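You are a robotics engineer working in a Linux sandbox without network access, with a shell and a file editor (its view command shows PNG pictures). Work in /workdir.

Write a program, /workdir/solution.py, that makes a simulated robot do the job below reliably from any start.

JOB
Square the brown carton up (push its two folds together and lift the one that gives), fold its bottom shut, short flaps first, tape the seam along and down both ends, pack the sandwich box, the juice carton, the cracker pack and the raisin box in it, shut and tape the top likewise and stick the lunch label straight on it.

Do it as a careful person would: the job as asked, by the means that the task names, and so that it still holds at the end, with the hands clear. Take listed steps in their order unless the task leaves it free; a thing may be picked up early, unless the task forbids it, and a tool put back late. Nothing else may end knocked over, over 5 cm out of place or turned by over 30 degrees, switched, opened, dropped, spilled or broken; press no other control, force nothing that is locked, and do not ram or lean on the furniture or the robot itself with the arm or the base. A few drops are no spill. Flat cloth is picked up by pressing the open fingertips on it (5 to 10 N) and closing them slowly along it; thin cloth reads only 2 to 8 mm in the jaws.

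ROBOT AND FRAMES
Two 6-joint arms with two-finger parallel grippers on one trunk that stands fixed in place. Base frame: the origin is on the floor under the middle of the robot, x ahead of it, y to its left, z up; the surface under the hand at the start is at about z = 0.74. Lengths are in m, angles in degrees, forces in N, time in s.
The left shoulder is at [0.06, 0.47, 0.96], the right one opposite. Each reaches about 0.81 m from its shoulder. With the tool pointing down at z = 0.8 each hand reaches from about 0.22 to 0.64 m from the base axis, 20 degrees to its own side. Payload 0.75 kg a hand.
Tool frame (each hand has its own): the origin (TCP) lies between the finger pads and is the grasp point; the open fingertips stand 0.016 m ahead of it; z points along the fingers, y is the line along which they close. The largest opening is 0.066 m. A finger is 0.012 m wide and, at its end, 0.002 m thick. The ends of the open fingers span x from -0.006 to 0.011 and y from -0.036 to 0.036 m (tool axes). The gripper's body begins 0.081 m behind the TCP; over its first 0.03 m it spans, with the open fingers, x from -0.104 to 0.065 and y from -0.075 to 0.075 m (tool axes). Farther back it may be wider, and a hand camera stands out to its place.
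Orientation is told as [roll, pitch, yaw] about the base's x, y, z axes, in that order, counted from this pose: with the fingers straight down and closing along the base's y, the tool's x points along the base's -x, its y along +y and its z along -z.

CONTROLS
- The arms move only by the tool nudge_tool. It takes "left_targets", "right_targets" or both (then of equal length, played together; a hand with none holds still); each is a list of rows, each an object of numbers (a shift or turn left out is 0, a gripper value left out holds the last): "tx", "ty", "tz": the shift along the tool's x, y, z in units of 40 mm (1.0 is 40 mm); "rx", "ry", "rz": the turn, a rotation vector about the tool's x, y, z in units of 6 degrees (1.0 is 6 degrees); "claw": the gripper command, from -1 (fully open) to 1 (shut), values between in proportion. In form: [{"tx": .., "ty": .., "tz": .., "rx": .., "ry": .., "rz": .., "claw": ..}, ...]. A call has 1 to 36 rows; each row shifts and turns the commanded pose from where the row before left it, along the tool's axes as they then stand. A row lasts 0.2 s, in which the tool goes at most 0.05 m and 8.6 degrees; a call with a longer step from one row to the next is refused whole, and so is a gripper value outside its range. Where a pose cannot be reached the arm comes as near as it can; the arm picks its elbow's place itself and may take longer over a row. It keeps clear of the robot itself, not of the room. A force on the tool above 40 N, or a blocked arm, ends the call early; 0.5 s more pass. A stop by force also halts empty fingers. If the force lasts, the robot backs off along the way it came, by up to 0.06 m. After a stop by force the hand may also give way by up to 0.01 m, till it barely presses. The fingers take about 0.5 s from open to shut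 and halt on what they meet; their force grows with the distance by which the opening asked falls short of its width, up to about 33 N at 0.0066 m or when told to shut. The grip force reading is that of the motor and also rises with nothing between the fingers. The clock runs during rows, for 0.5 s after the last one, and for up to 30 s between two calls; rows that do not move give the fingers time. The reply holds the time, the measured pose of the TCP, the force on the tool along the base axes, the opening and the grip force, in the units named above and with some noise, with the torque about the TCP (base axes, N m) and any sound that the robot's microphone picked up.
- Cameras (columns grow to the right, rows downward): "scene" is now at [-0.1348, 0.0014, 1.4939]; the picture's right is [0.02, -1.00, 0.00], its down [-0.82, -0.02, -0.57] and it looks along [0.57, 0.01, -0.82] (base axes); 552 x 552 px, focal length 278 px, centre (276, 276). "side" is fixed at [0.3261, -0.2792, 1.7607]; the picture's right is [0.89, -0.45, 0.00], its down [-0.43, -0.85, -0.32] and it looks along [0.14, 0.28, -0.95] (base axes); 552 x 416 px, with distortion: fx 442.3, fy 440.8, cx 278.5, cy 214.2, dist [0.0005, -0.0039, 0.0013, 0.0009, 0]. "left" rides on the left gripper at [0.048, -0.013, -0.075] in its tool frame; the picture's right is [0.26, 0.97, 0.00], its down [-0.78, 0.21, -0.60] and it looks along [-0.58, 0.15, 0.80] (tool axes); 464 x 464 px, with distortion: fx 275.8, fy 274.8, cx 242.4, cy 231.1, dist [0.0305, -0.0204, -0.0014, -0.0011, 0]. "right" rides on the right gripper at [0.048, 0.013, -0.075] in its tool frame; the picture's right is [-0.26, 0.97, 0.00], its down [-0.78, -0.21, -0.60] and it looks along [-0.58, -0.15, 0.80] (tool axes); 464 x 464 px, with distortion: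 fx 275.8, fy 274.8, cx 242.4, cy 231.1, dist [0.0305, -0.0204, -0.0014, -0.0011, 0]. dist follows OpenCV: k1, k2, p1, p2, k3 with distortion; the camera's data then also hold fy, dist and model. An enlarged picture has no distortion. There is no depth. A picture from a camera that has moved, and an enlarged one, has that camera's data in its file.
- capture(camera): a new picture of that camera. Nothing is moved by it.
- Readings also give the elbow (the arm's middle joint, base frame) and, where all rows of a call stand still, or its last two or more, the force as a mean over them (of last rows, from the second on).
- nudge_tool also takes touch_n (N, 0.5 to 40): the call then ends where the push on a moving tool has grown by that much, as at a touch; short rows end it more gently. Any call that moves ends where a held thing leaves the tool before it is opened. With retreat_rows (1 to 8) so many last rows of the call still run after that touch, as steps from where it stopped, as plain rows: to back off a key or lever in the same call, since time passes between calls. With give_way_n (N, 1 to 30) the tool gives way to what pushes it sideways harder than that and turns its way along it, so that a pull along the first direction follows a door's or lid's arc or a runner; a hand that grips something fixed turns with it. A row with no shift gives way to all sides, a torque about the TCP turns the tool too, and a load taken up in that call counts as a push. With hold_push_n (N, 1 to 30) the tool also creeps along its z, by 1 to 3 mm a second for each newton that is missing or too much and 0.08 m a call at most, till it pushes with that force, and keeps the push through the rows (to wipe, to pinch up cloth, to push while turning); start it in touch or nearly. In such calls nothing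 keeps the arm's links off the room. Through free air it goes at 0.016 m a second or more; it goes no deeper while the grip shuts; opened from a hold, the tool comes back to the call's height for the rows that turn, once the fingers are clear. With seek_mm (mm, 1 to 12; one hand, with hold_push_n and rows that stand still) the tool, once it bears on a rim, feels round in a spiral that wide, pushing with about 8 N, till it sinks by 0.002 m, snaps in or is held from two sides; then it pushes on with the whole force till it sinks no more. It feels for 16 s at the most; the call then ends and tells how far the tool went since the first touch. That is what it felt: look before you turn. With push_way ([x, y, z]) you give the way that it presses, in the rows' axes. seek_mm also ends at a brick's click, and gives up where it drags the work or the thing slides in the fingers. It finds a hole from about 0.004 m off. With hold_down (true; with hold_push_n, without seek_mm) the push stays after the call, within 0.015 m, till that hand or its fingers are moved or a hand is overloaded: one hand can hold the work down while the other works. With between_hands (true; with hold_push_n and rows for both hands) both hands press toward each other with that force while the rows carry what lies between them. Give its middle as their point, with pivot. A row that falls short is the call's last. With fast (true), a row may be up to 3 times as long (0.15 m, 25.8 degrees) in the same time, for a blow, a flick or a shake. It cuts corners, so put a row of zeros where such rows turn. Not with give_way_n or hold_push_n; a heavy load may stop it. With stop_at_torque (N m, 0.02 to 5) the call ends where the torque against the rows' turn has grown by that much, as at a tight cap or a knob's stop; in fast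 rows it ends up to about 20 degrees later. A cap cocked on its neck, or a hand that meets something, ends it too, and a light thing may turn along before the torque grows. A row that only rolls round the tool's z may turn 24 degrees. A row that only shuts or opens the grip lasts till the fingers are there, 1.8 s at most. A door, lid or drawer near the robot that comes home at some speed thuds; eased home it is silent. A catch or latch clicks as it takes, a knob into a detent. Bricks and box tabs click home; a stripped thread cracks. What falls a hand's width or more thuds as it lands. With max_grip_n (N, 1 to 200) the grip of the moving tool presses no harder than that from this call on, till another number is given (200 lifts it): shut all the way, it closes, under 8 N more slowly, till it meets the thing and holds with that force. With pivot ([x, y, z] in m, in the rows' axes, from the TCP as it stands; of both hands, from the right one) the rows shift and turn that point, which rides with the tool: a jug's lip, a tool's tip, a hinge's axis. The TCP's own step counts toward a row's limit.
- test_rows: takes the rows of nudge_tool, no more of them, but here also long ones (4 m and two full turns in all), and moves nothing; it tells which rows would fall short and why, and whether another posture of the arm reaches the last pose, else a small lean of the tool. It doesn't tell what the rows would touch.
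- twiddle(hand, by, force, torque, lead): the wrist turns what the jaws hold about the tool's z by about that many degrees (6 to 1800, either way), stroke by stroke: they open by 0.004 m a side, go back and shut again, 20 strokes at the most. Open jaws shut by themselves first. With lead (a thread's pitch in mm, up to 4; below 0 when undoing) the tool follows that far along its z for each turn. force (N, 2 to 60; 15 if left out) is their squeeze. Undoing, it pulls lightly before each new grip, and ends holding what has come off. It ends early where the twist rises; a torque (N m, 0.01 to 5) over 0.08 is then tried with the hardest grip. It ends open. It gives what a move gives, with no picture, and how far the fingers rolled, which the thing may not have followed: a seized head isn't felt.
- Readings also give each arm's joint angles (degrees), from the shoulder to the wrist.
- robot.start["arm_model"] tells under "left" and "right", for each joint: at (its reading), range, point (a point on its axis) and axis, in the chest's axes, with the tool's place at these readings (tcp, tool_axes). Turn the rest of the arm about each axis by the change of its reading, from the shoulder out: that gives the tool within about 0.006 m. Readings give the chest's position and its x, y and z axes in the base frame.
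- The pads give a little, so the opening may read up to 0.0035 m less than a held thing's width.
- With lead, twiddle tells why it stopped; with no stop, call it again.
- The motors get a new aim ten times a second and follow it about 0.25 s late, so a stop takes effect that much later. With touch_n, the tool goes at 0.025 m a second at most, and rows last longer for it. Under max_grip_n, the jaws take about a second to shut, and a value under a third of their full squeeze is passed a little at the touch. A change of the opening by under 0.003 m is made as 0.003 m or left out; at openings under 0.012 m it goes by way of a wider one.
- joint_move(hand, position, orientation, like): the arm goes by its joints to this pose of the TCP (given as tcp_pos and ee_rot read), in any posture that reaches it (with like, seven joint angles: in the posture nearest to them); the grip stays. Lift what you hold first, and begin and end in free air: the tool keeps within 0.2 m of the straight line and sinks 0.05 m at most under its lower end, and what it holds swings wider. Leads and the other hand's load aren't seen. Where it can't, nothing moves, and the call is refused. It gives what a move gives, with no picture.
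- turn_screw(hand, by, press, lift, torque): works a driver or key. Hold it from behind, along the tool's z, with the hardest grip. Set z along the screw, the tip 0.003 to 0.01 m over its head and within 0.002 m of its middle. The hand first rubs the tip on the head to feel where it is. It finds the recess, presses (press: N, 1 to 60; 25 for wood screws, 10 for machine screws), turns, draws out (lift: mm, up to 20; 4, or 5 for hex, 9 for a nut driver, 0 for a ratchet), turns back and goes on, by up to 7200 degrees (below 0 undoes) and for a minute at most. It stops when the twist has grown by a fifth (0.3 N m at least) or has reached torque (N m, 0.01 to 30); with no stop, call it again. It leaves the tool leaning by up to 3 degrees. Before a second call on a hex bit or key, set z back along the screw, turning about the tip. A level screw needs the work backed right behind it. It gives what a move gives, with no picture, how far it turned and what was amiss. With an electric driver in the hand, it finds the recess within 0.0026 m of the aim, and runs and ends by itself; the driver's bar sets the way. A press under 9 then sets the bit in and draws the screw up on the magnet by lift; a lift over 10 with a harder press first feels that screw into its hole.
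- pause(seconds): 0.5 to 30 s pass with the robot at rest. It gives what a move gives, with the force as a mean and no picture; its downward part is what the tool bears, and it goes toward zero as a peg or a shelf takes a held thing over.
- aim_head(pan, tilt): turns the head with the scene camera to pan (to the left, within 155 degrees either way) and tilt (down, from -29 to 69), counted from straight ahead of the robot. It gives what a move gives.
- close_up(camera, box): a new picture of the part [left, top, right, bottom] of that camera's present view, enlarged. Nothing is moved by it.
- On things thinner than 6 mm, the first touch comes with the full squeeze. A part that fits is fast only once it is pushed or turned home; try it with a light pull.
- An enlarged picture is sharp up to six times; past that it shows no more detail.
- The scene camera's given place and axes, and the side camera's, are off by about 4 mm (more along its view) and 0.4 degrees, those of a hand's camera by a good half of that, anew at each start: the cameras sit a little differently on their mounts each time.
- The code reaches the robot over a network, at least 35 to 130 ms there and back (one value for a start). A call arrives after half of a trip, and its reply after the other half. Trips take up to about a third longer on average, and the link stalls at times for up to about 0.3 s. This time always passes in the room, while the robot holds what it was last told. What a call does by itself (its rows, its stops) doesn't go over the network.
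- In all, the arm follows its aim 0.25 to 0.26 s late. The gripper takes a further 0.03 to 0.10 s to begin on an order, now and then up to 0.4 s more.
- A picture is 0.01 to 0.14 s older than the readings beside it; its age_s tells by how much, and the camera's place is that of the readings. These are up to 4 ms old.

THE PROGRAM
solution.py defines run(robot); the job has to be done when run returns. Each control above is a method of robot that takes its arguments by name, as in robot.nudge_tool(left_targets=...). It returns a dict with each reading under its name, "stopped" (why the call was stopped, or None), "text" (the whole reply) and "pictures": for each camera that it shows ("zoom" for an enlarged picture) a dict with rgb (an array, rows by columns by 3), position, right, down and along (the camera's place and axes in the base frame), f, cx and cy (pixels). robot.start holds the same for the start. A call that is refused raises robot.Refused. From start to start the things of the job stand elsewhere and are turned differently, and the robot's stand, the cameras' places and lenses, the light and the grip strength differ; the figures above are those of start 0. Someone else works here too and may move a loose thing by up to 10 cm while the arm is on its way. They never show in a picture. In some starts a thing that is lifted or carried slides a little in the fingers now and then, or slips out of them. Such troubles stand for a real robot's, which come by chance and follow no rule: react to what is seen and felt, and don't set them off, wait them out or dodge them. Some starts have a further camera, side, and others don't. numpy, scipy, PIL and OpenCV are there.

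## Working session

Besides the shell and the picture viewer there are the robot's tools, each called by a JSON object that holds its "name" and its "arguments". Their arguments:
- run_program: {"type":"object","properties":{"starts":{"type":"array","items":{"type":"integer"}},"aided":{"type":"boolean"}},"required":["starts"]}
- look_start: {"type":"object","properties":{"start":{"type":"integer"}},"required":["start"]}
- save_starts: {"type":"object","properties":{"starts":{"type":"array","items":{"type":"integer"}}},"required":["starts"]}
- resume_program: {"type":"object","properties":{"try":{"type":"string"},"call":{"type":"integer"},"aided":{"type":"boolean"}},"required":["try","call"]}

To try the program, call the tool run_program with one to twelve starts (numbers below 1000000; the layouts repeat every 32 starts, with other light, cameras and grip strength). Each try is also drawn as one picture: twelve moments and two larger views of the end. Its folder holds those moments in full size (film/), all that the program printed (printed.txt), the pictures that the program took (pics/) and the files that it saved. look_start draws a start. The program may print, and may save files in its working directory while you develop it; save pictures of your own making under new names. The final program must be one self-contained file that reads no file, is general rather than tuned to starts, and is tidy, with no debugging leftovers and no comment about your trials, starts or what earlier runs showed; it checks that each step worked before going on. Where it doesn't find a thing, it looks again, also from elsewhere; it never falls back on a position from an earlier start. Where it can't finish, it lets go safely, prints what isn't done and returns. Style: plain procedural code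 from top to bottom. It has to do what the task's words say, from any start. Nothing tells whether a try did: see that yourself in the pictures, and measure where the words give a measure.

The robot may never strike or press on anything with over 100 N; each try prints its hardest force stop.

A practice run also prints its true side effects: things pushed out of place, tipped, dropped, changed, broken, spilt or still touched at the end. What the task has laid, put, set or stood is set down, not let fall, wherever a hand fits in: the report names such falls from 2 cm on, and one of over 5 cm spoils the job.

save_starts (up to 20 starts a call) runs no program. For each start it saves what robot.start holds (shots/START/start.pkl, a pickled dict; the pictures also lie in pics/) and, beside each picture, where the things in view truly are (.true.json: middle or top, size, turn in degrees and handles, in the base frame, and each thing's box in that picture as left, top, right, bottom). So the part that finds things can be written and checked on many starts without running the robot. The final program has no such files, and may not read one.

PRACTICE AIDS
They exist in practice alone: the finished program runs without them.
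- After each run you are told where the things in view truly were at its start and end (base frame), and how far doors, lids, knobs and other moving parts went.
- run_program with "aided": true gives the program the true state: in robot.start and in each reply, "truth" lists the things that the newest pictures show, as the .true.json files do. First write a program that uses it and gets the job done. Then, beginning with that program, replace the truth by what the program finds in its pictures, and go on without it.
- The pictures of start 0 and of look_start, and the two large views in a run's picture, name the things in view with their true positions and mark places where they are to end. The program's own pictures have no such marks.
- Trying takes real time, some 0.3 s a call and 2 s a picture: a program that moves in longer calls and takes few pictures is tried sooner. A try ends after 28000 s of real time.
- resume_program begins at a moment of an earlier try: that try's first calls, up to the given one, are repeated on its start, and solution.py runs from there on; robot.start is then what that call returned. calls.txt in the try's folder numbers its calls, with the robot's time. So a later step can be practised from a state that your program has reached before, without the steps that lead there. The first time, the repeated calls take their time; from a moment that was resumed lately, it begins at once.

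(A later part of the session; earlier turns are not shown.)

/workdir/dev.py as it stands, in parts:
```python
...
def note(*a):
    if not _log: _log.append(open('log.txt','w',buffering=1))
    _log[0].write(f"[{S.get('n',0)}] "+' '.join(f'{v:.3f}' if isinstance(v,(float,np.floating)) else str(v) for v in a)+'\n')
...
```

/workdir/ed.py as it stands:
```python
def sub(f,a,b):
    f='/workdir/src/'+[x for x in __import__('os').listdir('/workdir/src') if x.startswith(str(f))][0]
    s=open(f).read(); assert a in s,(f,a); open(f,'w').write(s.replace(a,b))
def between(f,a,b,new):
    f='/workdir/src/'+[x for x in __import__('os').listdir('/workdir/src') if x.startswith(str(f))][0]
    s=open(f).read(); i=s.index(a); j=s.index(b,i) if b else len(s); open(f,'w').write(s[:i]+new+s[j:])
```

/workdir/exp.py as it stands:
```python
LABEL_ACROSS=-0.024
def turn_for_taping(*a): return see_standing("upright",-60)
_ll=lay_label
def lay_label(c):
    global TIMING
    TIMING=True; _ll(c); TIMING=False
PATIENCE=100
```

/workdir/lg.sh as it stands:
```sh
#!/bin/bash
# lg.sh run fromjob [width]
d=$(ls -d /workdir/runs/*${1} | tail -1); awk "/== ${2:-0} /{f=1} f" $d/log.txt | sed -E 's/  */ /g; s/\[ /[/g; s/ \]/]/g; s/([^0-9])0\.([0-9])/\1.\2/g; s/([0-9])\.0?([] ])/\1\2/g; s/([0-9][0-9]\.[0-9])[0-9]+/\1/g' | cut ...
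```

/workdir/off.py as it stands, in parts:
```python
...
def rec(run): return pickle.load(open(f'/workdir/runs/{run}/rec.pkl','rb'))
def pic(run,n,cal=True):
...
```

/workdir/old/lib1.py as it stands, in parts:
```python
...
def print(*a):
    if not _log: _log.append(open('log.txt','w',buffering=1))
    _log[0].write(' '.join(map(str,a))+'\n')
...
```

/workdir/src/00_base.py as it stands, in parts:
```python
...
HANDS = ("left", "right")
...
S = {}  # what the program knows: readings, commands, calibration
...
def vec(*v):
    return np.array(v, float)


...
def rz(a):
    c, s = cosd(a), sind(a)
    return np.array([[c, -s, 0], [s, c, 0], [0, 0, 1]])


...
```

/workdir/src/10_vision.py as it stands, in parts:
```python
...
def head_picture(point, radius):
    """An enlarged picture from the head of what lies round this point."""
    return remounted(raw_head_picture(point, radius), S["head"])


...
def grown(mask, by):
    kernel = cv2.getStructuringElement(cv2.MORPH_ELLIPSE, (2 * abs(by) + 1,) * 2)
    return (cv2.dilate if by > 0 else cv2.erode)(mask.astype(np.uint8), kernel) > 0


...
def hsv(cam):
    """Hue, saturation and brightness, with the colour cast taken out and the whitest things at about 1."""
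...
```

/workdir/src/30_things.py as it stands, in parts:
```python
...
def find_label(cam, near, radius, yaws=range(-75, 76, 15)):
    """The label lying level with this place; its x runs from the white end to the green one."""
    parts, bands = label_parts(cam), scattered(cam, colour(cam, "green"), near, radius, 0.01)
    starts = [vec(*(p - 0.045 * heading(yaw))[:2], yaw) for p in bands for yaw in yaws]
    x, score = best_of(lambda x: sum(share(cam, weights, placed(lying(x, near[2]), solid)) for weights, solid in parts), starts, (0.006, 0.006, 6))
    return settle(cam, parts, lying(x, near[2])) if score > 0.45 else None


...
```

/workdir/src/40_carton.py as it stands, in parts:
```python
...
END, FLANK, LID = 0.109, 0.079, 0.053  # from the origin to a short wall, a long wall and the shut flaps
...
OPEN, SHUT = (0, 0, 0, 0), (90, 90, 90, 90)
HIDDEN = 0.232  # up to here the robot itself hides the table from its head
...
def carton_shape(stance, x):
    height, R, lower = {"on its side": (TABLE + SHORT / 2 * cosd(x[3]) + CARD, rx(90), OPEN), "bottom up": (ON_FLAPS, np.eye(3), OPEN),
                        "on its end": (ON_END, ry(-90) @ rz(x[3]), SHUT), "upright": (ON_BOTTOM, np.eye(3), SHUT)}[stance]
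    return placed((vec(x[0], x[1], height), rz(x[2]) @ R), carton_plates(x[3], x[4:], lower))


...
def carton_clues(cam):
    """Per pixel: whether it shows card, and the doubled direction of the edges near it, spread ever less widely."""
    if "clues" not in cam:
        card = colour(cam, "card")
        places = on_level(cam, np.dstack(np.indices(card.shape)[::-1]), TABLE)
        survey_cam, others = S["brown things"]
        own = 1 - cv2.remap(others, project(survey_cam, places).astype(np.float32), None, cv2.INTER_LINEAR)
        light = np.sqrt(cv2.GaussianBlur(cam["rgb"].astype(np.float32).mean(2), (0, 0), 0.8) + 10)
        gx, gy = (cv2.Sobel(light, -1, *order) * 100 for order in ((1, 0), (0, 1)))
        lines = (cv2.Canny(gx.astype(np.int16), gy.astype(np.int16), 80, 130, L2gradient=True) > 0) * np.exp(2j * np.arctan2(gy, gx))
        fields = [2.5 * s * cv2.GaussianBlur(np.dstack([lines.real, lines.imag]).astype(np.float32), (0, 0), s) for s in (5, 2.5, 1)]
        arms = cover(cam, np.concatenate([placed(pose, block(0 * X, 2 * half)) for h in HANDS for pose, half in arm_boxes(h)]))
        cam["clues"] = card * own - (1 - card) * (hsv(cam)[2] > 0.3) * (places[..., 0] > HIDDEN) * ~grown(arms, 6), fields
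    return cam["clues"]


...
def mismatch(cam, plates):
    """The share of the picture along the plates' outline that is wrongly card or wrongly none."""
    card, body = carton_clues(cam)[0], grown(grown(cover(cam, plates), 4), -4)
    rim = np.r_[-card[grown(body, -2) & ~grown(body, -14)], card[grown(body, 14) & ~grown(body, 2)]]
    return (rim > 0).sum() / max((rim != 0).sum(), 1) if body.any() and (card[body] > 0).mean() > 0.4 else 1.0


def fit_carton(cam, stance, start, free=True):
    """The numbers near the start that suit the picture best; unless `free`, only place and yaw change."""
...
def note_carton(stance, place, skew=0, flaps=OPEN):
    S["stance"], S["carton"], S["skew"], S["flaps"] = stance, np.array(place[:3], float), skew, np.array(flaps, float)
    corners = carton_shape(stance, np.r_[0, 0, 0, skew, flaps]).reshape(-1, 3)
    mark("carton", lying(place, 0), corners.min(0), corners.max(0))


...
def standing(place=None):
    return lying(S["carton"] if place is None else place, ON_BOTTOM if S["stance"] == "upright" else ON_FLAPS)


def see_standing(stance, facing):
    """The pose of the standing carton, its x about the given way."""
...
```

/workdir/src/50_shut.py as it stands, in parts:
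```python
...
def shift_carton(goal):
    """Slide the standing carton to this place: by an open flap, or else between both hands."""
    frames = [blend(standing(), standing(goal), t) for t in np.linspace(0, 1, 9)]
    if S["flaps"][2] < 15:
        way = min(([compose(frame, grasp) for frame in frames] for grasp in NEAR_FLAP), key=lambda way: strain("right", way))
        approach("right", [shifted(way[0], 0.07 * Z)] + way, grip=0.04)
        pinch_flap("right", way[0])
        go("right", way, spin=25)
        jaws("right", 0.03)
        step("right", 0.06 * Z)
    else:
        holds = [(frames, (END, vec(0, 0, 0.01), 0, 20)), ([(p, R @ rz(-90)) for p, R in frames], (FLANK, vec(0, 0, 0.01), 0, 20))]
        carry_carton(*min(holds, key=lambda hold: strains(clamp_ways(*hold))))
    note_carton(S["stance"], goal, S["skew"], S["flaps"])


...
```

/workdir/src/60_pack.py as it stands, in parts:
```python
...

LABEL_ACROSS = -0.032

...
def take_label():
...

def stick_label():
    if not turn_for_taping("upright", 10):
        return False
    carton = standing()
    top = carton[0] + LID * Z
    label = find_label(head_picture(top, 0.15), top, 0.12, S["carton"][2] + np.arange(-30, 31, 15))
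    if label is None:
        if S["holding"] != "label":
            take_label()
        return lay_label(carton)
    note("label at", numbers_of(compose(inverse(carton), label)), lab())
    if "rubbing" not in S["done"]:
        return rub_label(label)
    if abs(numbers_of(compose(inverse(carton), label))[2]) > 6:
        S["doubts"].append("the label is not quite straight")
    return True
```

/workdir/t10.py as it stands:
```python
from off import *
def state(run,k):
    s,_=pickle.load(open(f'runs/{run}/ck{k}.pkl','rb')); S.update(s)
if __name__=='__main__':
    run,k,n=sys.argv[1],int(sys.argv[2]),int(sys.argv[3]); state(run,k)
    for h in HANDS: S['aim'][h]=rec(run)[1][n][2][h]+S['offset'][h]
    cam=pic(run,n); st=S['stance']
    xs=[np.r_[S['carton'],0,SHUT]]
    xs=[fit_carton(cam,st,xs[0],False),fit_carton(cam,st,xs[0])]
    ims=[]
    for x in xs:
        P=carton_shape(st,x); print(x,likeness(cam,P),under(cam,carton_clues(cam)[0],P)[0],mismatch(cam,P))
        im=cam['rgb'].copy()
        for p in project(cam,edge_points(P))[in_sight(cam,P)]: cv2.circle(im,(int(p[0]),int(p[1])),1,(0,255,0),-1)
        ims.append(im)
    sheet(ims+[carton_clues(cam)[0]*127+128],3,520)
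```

View /workdir/v/a.png

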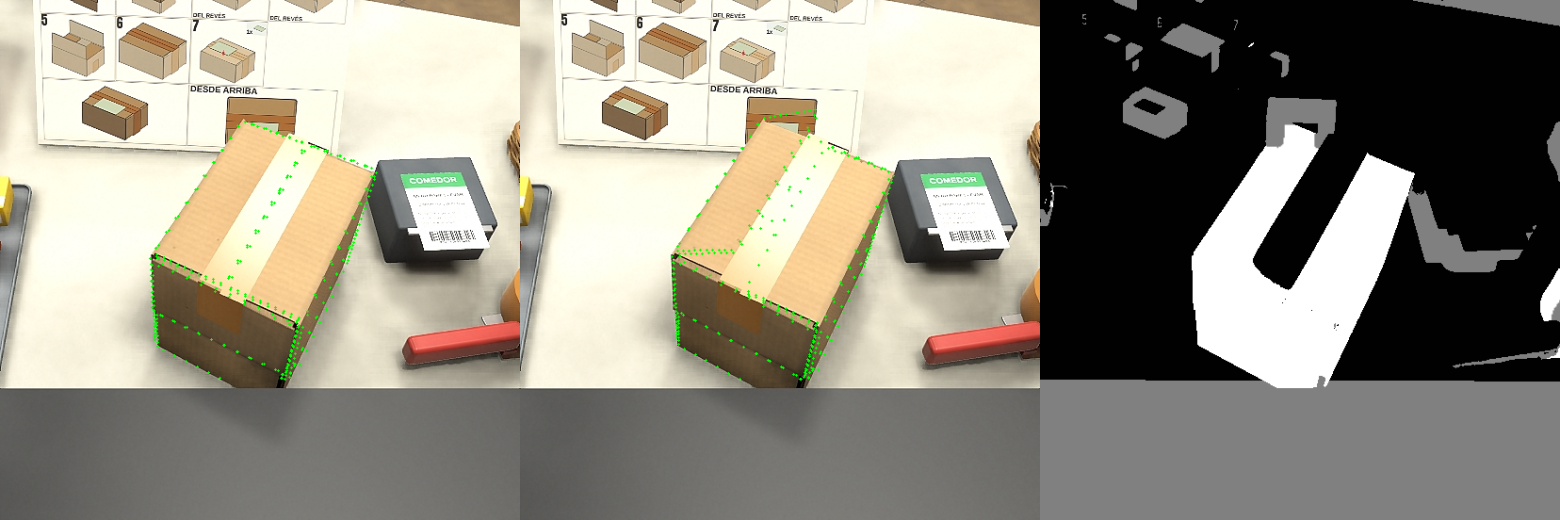

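```bash
cd /workdir && cat > _e.py <<'E'
from ed import *
sub('40','''        cam["clues"] = card * own - (1 - card) * (hsv(cam)[2] > 0.3) * (places[..., 0] > HIDDEN) * ~grown(arms, 6), fields
''','''        glare = grown(grown(card * own > 0.5, 45), -45) & (min(S["flaps"]) > 75)  # tape and label on a shut carton
        cam["clues"] = card * own - (1 - card) * (hsv(cam)[2] > 0.3) * (places[..., 0] > HIDDEN) * ~grown(arms, 6) * ~glare, fields
''')
sub('50','''        holds = [(frames, (END, vec(0, 0, 0.01), 0, 20)), ([(p, R @ rz(-90)) for p, R in frames], (FLANK, vec(0, 0, 0.01), 0, 20))]
''','''        holds = [([(p, R @ rz(yaw)) for p, R in frames], (half, vec(0, aside, 0.015), 0, 20))
                 for yaw, half in ((0, END), (-90, FLANK)) for aside in (0, 0.03, -0.03)]
''')
between('60','def stick_label():','    note("label at"','''def stick_label():
    carton = see_standing("upright", -60)
    top = carton[0] + LID * Z
    label = find_label(head_picture(top, 0.15), top, 0.12, S["carton"][2] + np.arange(-30, 31, 15))
    if label is None:
        if not turn_for_taping("upright", 10):
            return False
        if S["holding"] != "label":
            take_label()
        return lay_label(standing())
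''')
sub('60','LABEL_ACROSS = -0.032','LABEL_ACROSS = -0.02')
E
python3 _e.py; python3 - <<'E'
exec(open('/workdir/t10.py').read().split("if __name__")[0])
import re
for run in ('068_start2','068_start5','068_start10','068_start11','068_start3'):
    state(run,6)
    for line in open(f'runs/{run}/log.txt'):
        m=re.match(r'\[(\d+)\] seen (bottom up|upright) \[ *([-\d.]+) +([-\d.]+) *\] \[ *(-?\d+) +\S+ +(\d+) +(\d+) +(\d+) +(\d+)',line)
        if m and int(m[8])>75:
            n=int(m[1]); note_carton(m[2],vec(float(m[3])+0.003,float(m[4]),float(m[5])),0,SHUT)
            for h in HANDS: S['aim'][h]=rec(run)[1][n][2][h]+S['offset'][h]
            cam=pic(run,n); x=fit_carton(cam,m[2],np.r_[S['carton'],0,SHUT]); print(run,n,x[:2],x[2:].round(),round(mismatch(cam,carton_shape(m[2],x)),2),line.split('|')[1][:32])
            if n>400 or run=='068_start2' and n>300: break
E
./lg.sh 068_start11 6 130 | head -14; ./lg.sh 068_start15 16 130 | head -14; ./lg.sh 068_start3 1 150 | grep -E "==|tape|place|here|gun|held|TROU" | head -40
```

```text
068_start2 246 [ 0.331 -0.094] [-27.   4.  90.  91.  90.  92.] 0.03  m[ 0.329 -0.096  0.866] y-28.0 
068_start2 247 [ 0.331 -0.094] [-27.   4.  90.  91.  90.  92.] 0.03  m[ 0.329 -0.096  0.866] y-28.0 
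068_start2 316 [ 0.331 -0.093] [-27.   4.  90.  90.  89.  58.] 0.04  m[ 0.329 -0.095  0.866] y-28.0 
068_start5 239 [ 0.325 -0.091] [-28.   4.  90.  91.  82.  92.] 0.0  m[ 0.33  -0.09   0.866] y-28.0 
068_start5 244 [ 0.325 -0.091] [-28.   4.  90.  90.  82.  92.] 0.0  m[ 0.33  -0.09   0.866] y-28.0 
068_start5 464 [ 0.337 -0.072] [-33.  -2.  90.  90.  88.  86.] 0.0  m[ 0.344 -0.071  0.792] y-33.0 
068_start10 227 [ 0.383 -0.08 ] [-26.   3.  90.  90.  87.  92.] 0.03  m[ 0.38  -0.082  0.866] y-27.0 
068_start10 232 [ 0.383 -0.08 ] [-26.   3.  90.  90.  88.  92.] 0.03  m[ 0.38  -0.082  0.866] y-27.0 
068_start10 455 [ 0.399 -0.045] [-31.  -1.  90.  89.  88.  87.] 0.02  m[ 0.397 -0.048  0.792] y-31.0 
068_start11 258 [ 0.339 -0.092] [-26.   3.  90.  90.  91.  58.] 0.0  m[ 0.336 -0.09   0.866] y-26.0 
068_start11 263 [ 0.339 -0.092] [-26.   4.  90.  90.  88.  92.] 0.0  m[ 0.336 -0.09   0.866] y-26.0 
068_start11 483 [ 0.35  -0.052] [-30.  -1.  90.  90.  89.  92.] 0.0  m[ 0.347 -0.05   0.792] y-30.0 
068_start3 253 [ 0.325 -0.05 ] [-28.   3.  90.  90.  87.  92.] 0.0  m[ 0.325 -0.049  0.866] y-28.0 
068_start3 314 [ 0.325 -0.05 ] [-28.   3.  90.  90.  86.  92.] 0.01  m[ 0.324 -0.048  0.866] y-28.0 
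068_start3 319 [ 0.325 -0.05 ] [-28.   2.  90.  90.  86.  91.] 0.0  m[ 0.324 -0.048  0.866] y-28.0 
068_start3 536 [ 0.338 -0.031] [-30.  -3.  90.  90.  90.  88.] 0.01  m[ 0.338 -0.03   0.792] y-30.0 
[170] == 6 tape_seam bottom up t=372 cpu=19
[171] seen bottom up [.339 -.094] [-26 2 88 90 55 53] .010 | m[.336 -.092 .866] y-27 t90 bbf=53 fbf=52 ftf=2 lbf=89 rbf=89 rw=88
[171] here .403
[176] gun 32 [-1.125 .938 0] .936
[179] gun width .035
[180] STOP stopped in row 5 (right hand): the force on the tool passed its limit at 40 N (the readings are from after the stop); t
[180] TROUBLE a hand was stopped: stopped in row 5 (right hand): the force on the tool passed its limit at 40 N (the reading
[189] seen bottom up [.339 -.094] [-26 2 88 90 55 53] .010 | m[.336 -.092 .866] y-27 t90 fbf=52 ftf=2 lbf=89 lw=88 rbf=89 rw=88
[189] here .403
[194] gun 8 [-.562 1.312 0] .972
[197] gun width .023
[206] gun 0 [-.375 .375 0] .979
[209] gun width .022
[213] held [46 -.002 .006] .621 .022
[415] == 16 tape_seam upright t=824 cpu=46
[416] seen upright [.374 -.046] [-29 0 83 90 50 52] .020 | m[.368 -.047 .792] y-30 t90 btf=52
[416] here .202
[421] gun 0 [-3.375 -2.25 0] .956
[424] gun width .022
[428] held [49.7 -.02 .009] .599 .022
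[428] TROUBLE the tape gun does not hang as it should
[439] seen upright [.374 -.046] [-29 0 83 90 50 52] .020 | m[.368 -.047 .792] y-30 t90 btf=52
[439] here .202
[444] gun 0 [-3 -1.875 0] .964
[447] gun width .022
[451] held [46 -.008 .001] .602 .022
[453] confirm [0 0 0] 0
[457] free [.119 .156 6.137]
[56] == 1 square_up t=108 cpu=5
[60] here [.398 .061 -83.1 .13] 1064.2
[60] place [.38 .065 -96 .14] 3.130
[60] place [.004 .004] .260
[73] here [.387 .064 -91.8 .11] 90.3
[73] place [.38 .065 -96 .14] 3.130
[73] place [.007 0] 1.140
[86] here [.383 .062 -95.0 .13] 6.489
[86] place [.38 .065 -96 .14] 3.130
[111] == 2 stand_bottom_up t=219 cpu=14
[112] place [.34 .005 -108] .090
[133] == 3 fold_short_flaps bottom up t=271 cpu=18
[144] == 4 turn_for_taping bottom up t=305 cpu=20
[145] here 343448.8
[145] place [.33 -.05 -28] 19.8
[155] here 24.9
[155] place [.33 -.05 -28] 19.8
[155] == 5 fold_long_flaps bottom up t=330 cpu=23
[156] here 24.9
[156] place [.33 -.05 -28] 19.8
[183] here 18.5
[183] place [.33 -.05 -28] 19.8
[183] == 6 tape_seam bottom up t=400 cpu=26
[184] here 18.5
[184] place [.33 -.05 -28] 19.8
[189] gun 8 [-1.125 1.875 0] .982
[192] gun width .023
[201] gun 0 [-1.312 1.5 0] .982
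[204] gun width .022
[208] held [45.7 .004 0] .610 .022
[253] here 23.8
[253] place [.33 -.05 -28] 19.8
[254] tape [9 11 13 16 18 21 24 26 28 29 30 31 31 31 31 30 29 28 27 25]
[254] tape [1 1 1]
[256] tape [23 22 22]
[262] gun 0 [-1.312 1.5 0] .979
[265] gun width .022
[269] held [46.5 .003 .002] .602 .022
[314] here 18.2
[314] place [.33 -.05 -28] 19.8
```

```bash
cd /workdir && wc -l src/*.py && cat mk.sh lg.sh && cat dev.py | head -120
```

```text
  522 src/00_base.py
  308 src/10_vision.py
  111 src/20_flat.py
  152 src/30_things.py
  179 src/40_carton.py
  274 src/45_square.py
  126 src/50_shut.py
  218 src/55_tape.py
  210 src/60_pack.py
   82 src/80_run.py
 2182 total
#!/bin/bash
# mk.sh 'python settings' [exp.py] : dev build
cd /workdir; cat src/[0-8]*.py dev.py $2 > solution.py; echo "$1" >> solution.py; python3 -m py_compile solution.py && echo built
#!/bin/bash
# lg.sh run fromjob [width]
d=$(ls -d /workdir/runs/*${1} | tail -1); awk "/== ${2:-0} /{f=1} f" $d/log.txt | sed -E 's/  */ /g; s/\[ /[/g; s/ \]/]/g; s/([^0-9])0\.([0-9])/\1.\2/g; s/([0-9])\.0?([] ])/\1\2/g; s/([0-9][0-9]\.[0-9])[0-9]+/\1/g' | cut -c1-${3:-190}


# ---- development helpers
import pickle, json, time, traceback, warnings, os
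warnings.filterwarnings('ignore')
np.set_printoptions(precision=3, suppress=True, linewidth=200)
class Abort(Exception): pass
TIMING=False; PATIENCE=100
_log=[]; TR={}; RESUME=None; UNTIL=None; WATCH=('down','laid')
def note(*a):
    if not _log: _log.append(open('log.txt','w',buffering=1))
    _log[0].write(f"[{S.get('n',0)}] "+' '.join(f'{v:.3f}' if isinstance(v,(float,np.floating)) else str(v) for v in a)+'\n')
_call=call
def call(name,**k):
    S['n']=S.get('n',0)+1
    t0=time.time(); c0=S['reading'].get('clock',0)
    try: r=_call(name,**k)
    except Trouble:
        if time.time()-t0>200: note('SLOW broken',name); raise Abort()
        raise
    dt,ds=time.time()-t0,r.get('clock',c0)-c0
    if TIMING: note('   ',name,f'real {dt:.1f} sim {ds:.1f}')
    if dt>45 and dt>20*ds:
        note('SLOW',name,round(dt),round(ds,1)); S['slow']=S.get('slow',0)+dt
        if S['slow']>PATIENCE: raise Abort()
    _truth(r)
    if r.get('stopped'): note('STOP',r['stopped'][:130])
    for line in r.get('text','').split('\n'):
        if 'out of reach' in line or 'sound' in line or 'heard' in line or 'microphone' in line: note(line[:150])
    if name in('nudge_tool','pause','joint_move'): S.setdefault('rec',[]).append((S['n'],dict(S['sent']),dict(S['aim']),{k:v for k,v in r.items() if k not in('text','pictures','truth')}))
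    for c,p in (r.get('pictures') or {}).items():
        if name in('close_up','capture'): S.setdefault('pics',{})[S['n']]=(dict({k:v for k,v in p.items() if k!='rgb'},cam=c),r.get('truth'),{h:read_joints(h) for h in HANDS})
    return r
def _truth(r):
    t=r.get('truth')
    if t:
        for x in (t['things'] if isinstance(t,dict) else t): TR[x['name'].replace('brown carton ','')]=dict(x,n=S.get('n',0))
def st(*hs):
    for h in hs or HANDS:
        p,R=pose_of(h); a=aim_of(h)
        note(f" {h[0]} p{p.round(3)} d{((p-a[0])*1000).round(1)} a{norm(rotvec(R.T@a[1])):.1f} F{force_on(h)} w{width_of(h)} q{np.round(read_joints(h)).astype(int)}")
def tr():
    if 'brown carton' not in TR: return ''
    c=TR['brown carton']; n=max(x['n'] for x in TR.values())
    s=' '.join(f"{''.join(w[0] for w in k.split())}={t['now']:.0f}" for k,t in sorted(TR.items()) if 'now' in t and t['n']>=n and abs(t['now'])>0.9 and k not in('back wall',))
    m=(vec(*c['centre'])+TR['back wall']['centre'])/2 if 'back wall' in TR else vec(*c['centre'])
    return f"| m{m} y{c.get('yaw')} t{c.get('tilt')} {s}"
def watch(tag):
    if WATCH is True or tag in WATCH:
        head_picture(vec(*S['carton'][:2],0.84),0.22); note(' ',tag,tr(),'F',force_on('left').round(),force_on('right').round())
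def seen(cam,fits):
    fits=sorted(fits,key=lambda f:-f[0]); l,stance,x=fits[0]; rival=[round(l-f[0]) for f in fits if f[1]!=stance][:1]
    note('seen',stance,x[:2],x[2:].round().astype(int),round(mismatch(cam,carton_shape(stance,x)),2),*rival,tr())
def gun_truth(t,Rguess):
    c=vec(*t['centre']); d=unit(vec(*t['handles'][0])-c); zg=Rguess[:,2]; zg=unit(zg-d*(zg@d)); d0=unit(vec(-0.093,-0.017,0))
    return c,np.column_stack([d,np.cross(zg,d),zg])@np.column_stack([d0,np.cross(Z,d0),Z]).T
def wg(tag):
    if not(WATCH is True or tag in WATCH): return
    head_picture(vec(*S['carton'][:2],0.9),0.3); t=TR['red tape gun']; tool=pose_of('right'); g=gun_truth(t,tool[1]@hanging()[1]); h=compose(inverse(tool),g)
    f=TR['brown carton']; R=rz(wrap(f['yaw']+28,180)-28); m=vec(*f['centre']); m=m+R[:,1]*0.077*np.sign((vec(*S['carton'][:2],0)-m)@R[:,1]); gc=compose(inverse((m+LID*Z,R)),g)
    note(f" {tag} roller {(placed(gc,ROLLER)*1000).round()} lean {atand(gc[1][0,0],-gc[1][2,0]):.0f} skew {np.degrees(np.arcsin(gc[1][1,0])):.0f} al {atand(h[1][2,0],h[1][0,0]):.0f} side {np.degrees(np.arcsin(h[1][1,0])):.0f} F {(force_on('right')@R).round()} m {m[:2]}")
def seen_gun(pose):
    g=TR.get('red tape gun')
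    if g: note('  gun err',((pose[0]-g['centre'])*1000).round(),'tilt',g['tilt'],round(90-np.degrees(np.arccos(abs(pose[1][2,0])))))
_see_to=see_to
def see_to(f,*a):
    k=S['job']=S.get('job',-1)+1
    if UNTIL is not None and k>=UNTIL: raise Trouble('until')
    pickle.dump(({n:v for n,v in S.items() if n not in('robot','rec','pics')},TR),open(f'ck{k}.pkl','wb'))
    note(f"== {k} {f.__name__} {' '.join(v for v in a if isinstance(v,str))} t={S['reading'].get('clock',0):.0f} cpu={time.process_time():.0f}")
    _see_to(f,*a)
_begin=begin
def begin(robot):
    _begin(robot)
    if RESUME:
        s,t=pickle.load(open(f'/workdir/runs/{RESUME[0]}/ck{RESUME[1]}.pkl','rb')); S.update(s); S.setdefault('done',[]); S.setdefault('doubts',[]); TR.update(t); S['job']-=1
        del JOB[:RESUME[1]]
_run=run
def run(robot):
    try: _run(robot)
    except Abort: note('abort')
    except Exception: note(traceback.format_exc()[-900:])
    note(f"== end t={S['reading'].get('clock',0):.0f} cpu={time.process_time():.0f}")
    pickle.dump((S.get('rec'),S.get('pics'),(S['head'],S['offset'],S['mount'])),open('rec.pkl','wb'))
_withdraw=withdraw
def withdraw():
    if UNTIL is None or S['job']<UNTIL: _withdraw()
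def lab():
    t=TR.get('lunch label'); f=TR['brown carton']; R=rz(wrap(f['yaw']+28,180)-28); m=vec(*f['centre']); m=m+R[:,1]*0.077*np.sign((vec(*S['carton'][:2],0)-m)@R[:,1])
    return f"label {(((vec(*t['centre'])-m)@R)*1000).round()} yaw {wrap(t['yaw']+90-f['yaw'],180)} {t.get('tilt')} {t.get('foot_top_z')} n{t['n']}" if t else ''
_watch=watch
def watch(tag):
    _watch(tag)
    if tag=='laid': note(lab())
```

```bash
cd /workdir && cat src/40_carton.py
```

```text
# -------------------------------------------------------- seeing the carton
# Its axes: the origin in the middle of the walls, x along the seam, z toward the end that is being worked on.
# Its numbers: place and yaw, the skew of its short walls, the angles of the two short and the two long flaps at that end.

ON_FLAPS, ON_BOTTOM, ON_SIDE, ON_END = TABLE + vec(0.126, 0.052, 0.079, 0.109)  # heights of the origin
END, FLANK, LID = 0.109, 0.079, 0.053  # from the origin to a short wall, a long wall and the shut flaps
SHORT_RIM, LONG_RIM = 0.0465, 0.0505  # from the origin to the flaps' hinges
OPEN, SHUT = (0, 0, 0, 0), (90, 90, 90, 90)
HIDDEN = 0.232  # up to here the robot itself hides the table from its head
TOWARD_ROBOT = (np.zeros(3), ry(-90))
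EDGES = np.array([(0, 4), (1, 5), (2, 6), (3, 7), (0, 1), (2, 3), (4, 5), (6, 7)])  # the long edges of a plate


def carton_plates(skew, upper, lower):
    """The walls and the flaps in the carton's axes; long flaps that are folded press the short ones down."""
    upper = np.r_[np.maximum(upper[:2], np.interp(max(upper[2:]), (15, 30, 90), (-90, 80, 90))), upper[2:]]
    slant, plates = vec(sind(skew), cosd(skew), 0), []
    for k, s in enumerate((-1, 1, -1, 1)):
        along, length, rim, middle = (slant, SHORT, SHORT_RIM, s * LONG / 2 * X) if k < 2 else (-X, LONG, LONG_RIM, s * SHORT / 2 * slant)
        out = s * vec(along[1], -along[0], 0)
        hinge = middle + CARD / 2 * out
        plates.append((hinge, length * along, CARD * out, 2 * rim * Z))
        for up, angle in ((Z, upper[k]), (-Z, lower[k])):
            way, face = cosd(angle) * up - sind(angle) * out, sind(angle) * up + cosd(angle) * out
            plates.append((hinge + rim * up + FLAP / 2 * way, (length - 0.006) * along, CARD * face, FLAP * way))
    plates = np.array(plates)
    return plates[:, :1] + (CORNERS - 0.5) @ plates[:, 1:]


def carton_shape(stance, x):
    height, R, lower = {"on its side": (TABLE + SHORT / 2 * cosd(x[3]) + CARD, rx(90), OPEN), "bottom up": (ON_FLAPS, np.eye(3), OPEN),
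                        "on its end": (ON_END, ry(-90) @ rz(x[3]), SHUT), "upright": (ON_BOTTOM, np.eye(3), SHUT)}[stance]
    return placed((vec(x[0], x[1], height), rz(x[2]) @ R), carton_plates(x[3], x[4:], lower))


def edge_points(plates):
    a, b = plates[:, EDGES[:, 0], None], plates[:, EDGES[:, 1], None]
    return a + (b - a) * np.linspace(0.05, 0.95, 10)[:, None]


def in_sight(cam, plates):
    """Which points on the plates' edges neither a plate nor the robot hides."""
    points, middles = edge_points(plates), plates.mean(1)[:, None]
    to_cube = np.linalg.inv(plates[:, [4, 2, 1]] - plates[:, :1])
    start = (points.reshape(-1, 3) - middles) @ to_cube
    way = (cam["position"] - middles) @ to_cube - start + 1e-9
    half = np.sign(way) * (0.498, 0.45, 0.498)
    hidden = np.maximum(((-half - start) / way).max(2), 0) < ((half - start) / way).min(2)
    return ~hidden.any(0).reshape(points.shape[:3]) & (on_level(cam, project(cam, points), TABLE)[..., 0] > HIDDEN)


def carton_clues(cam):
    """Per pixel: whether it shows card, and the doubled direction of the edges near it, spread ever less widely."""
    if "clues" not in cam:
        card = colour(cam, "card")
        places = on_level(cam, np.dstack(np.indices(card.shape)[::-1]), TABLE)
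        survey_cam, others = S["brown things"]
        own = 1 - cv2.remap(others, project(survey_cam, places).astype(np.float32), None, cv2.INTER_LINEAR)
        light = np.sqrt(cv2.GaussianBlur(cam["rgb"].astype(np.float32).mean(2), (0, 0), 0.8) + 10)
        gx, gy = (cv2.Sobel(light, -1, *order) * 100 for order in ((1, 0), (0, 1)))
        lines = (cv2.Canny(gx.astype(np.int16), gy.astype(np.int16), 80, 130, L2gradient=True) > 0) * np.exp(2j * np.arctan2(gy, gx))
        fields = [2.5 * s * cv2.GaussianBlur(np.dstack([lines.real, lines.imag]).astype(np.float32), (0, 0), s) for s in (5, 2.5, 1)]
        arms = cover(cam, np.concatenate([placed(pose, block(0 * X, 2 * half)) for h in HANDS for pose, half in arm_boxes(h)]))
        glare = grown(grown(card * own > 0.5, 45), -45) & (min(S["flaps"]) > 75)  # tape and label on a shut carton
        cam["clues"] = card * own - (1 - card) * (hsv(cam)[2] > 0.3) * (places[..., 0] > HIDDEN) * ~grown(arms, 6) * ~glare, fields
    return cam["clues"]


def likeness(cam, plates, sharpness=2, shown=None):
    """How well the plates cover the card in the picture and lie on its edges, in pixels."""
    card, fields = carton_clues(cam)
    pixels = project(cam, edge_points(plates)).astype(np.float32) - 0.5
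    along = (pixels[:, :, 1:2] - pixels[:, :, :1]) @ (1, 1j) + 1e-9
    found = cv2.remap(fields[sharpness], pixels.reshape(-1, 10, 2), None, cv2.INTER_LINEAR).reshape(pixels.shape) @ (1, -1j)
    match = np.clip(-(found * (along / np.abs(along)) ** 2).real, 0, 1)
    return under(cam, card, plates)[0] + 2 * (np.abs(along) * (match - 0.4))[in_sight(cam, plates) if shown is None else shown].sum()


def mismatch(cam, plates):
    """The share of the picture along the plates' outline that is wrongly card or wrongly none."""
    card, body = carton_clues(cam)[0], grown(grown(cover(cam, plates), 4), -4)
    rim = np.r_[-card[grown(body, -2) & ~grown(body, -14)], card[grown(body, 14) & ~grown(body, 2)]]
    return (rim > 0).sum() / max((rim != 0).sum(), 1) if body.any() and (card[body] > 0).mean() > 0.4 else 1.0


def fit_carton(cam, stance, start, free=True):
    """The numbers near the start that suit the picture best; unless `free`, only place and yaw change."""
    steps = np.r_[0.008, 0.008, 4, (6, 0, 0, 0, 0) if stance == "on its side" else (2, 6, 6, 6, 6)] * np.maximum(np.arange(8) < 3, free)
    x = climb(lambda x: under(cam, carton_clues(cam)[0], carton_shape(stance, x))[0], start, np.r_[0.012, 0.012, 6, [0] * 5], 2)[0]
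    for sharpness in range(3):
        def score(x, shown=None):
            return likeness(cam, carton_shape(stance, x), sharpness, shown) - np.abs(x - start)[3:].sum() - 100 * np.maximum(x[4:] - 92, 0).sum()

        for flaps in ((4, 5), (6, 7), 4, 5, 6, 7) if steps[4] and sharpness < 2 else ():
            x = max([x] + [np.where(np.isin(range(8), flaps), angle, x) for angle in range(0, 91, 9)], key=score)
        shown = in_sight(cam, carton_shape(stance, x))
        x = climb(lambda x: score(x, shown), x, steps / 2 ** sharpness, 2)[0]
    return x


def note_carton(stance, place, skew=0, flaps=OPEN):
    S["stance"], S["carton"], S["skew"], S["flaps"] = stance, np.array(place[:3], float), skew, np.array(flaps, float)
    corners = carton_shape(stance, np.r_[0, 0, 0, skew, flaps]).reshape(-1, 3)
    mark("carton", lying(place, 0), corners.min(0), corners.max(0))


def carton_picture():
    return head_picture(vec(*S["carton"][:2], TABLE + 0.08), 0.29)


def see_carton(*stances):
    """Find in which of these stances the carton is, and where."""
    park(*HANDS)
    for far in (0, 0.07, 0.14):
        cam, fits = carton_picture(), []
        for stance in stances:
            forms = [(skew, *OPEN) for skew in (88, 45, 0, -30)] if stance == "on its side" else [(0, *S["flaps"] * (stance == S["stance"]))]
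            starts = [np.r_[S["carton"] + (a, b, yaw), form] for form in forms for a in {-far, 0, far} for b in {-far, 0, far}
                      for yaw in (range(-75, 91, 15) if far else [0])]
            starts.sort(key=lambda x: under(cam, carton_clues(cam)[0], carton_shape(stance, x))[0])
            for x in (fit_carton(cam, stance, start) for start in starts[-4:]):
                fits.append((likeness(cam, carton_shape(stance, x)), stance, x))
        _, stance, x = max(fits, key=lambda fit: fit[0])
        seen(cam, fits)
        if mismatch(cam, carton_shape(stance, x)) < (0.12 if far else 0.07):
            note_carton(stance, x, x[3], x[4:])
            return stance
    raise Trouble("the carton is not to be seen " + " or ".join(stances))


def standing(place=None):
    return lying(S["carton"] if place is None else place, ON_BOTTOM if S["stance"] == "upright" else ON_FLAPS)


def see_standing(stance, facing):
    """The pose of the standing carton, its x about the given way."""
    see_carton(stance)
    if abs(wrap(S["carton"][2] - facing)) > 90:
        note_carton(stance, S["carton"] + (0, 0, 180), S["skew"], S["flaps"][[1, 0, 3, 2]])
    S["carton"][2] = facing + wrap(S["carton"][2] - facing)
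    return standing()


def confirm_carton():
    """With the hands all but on the carton, see that it is still where it was."""
    cam, before = carton_picture(), np.r_[S["carton"], S["skew"], S["flaps"]]
    now = fit_carton(cam, S["stance"], before, free=False)
    gain = likeness(cam, carton_shape(S["stance"], now)) - likeness(cam, carton_shape(S["stance"], before))
    note("confirm", ((now - before)[:3] * (1000, 1000, 1)).round(), round(gain))
    if norm((now - before)[:3] * (1, 1, 0.002)) > 0.009 and gain > 1000:
        S["carton"] = now[:3]
        raise Trouble("the carton has been moved")


# ------------------------------------------------- choosing where to work

def best_place(cost, wish, steps):
    """The numbers near those wished for at which the cost is least."""
    def score(x):
        return -cost(x) - 0.02 * np.sum(((x - wish) / np.maximum(steps, 1e-9)) ** 2)

    x, value = climb(score, wish, steps, 3)
    if value < -2:
        others = [wish + 3 * (vec(*k) - 1) * steps for k in np.ndindex(*[3] * len(wish))]
        x, value = max((x, value), best_of(score, others, steps, 2), key=lambda found: found[1])
    note("place", x, round(cost(x), 2))
    return x


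def cramped(x, support):
    """A penalty for a standing carton that is near other things, or whose middle is not so far in from the table's edge."""
    ground = footprint(x, (END, FLANK))
    return 4 * crowding(ground) + 4 * lack(gap_to(ground, BODY), 0.01) + 20 * lack(x[0] - S["edge"], support)


def strains(ways):
    return sum(strain(hand, way) for hand, way in ways.items())
```

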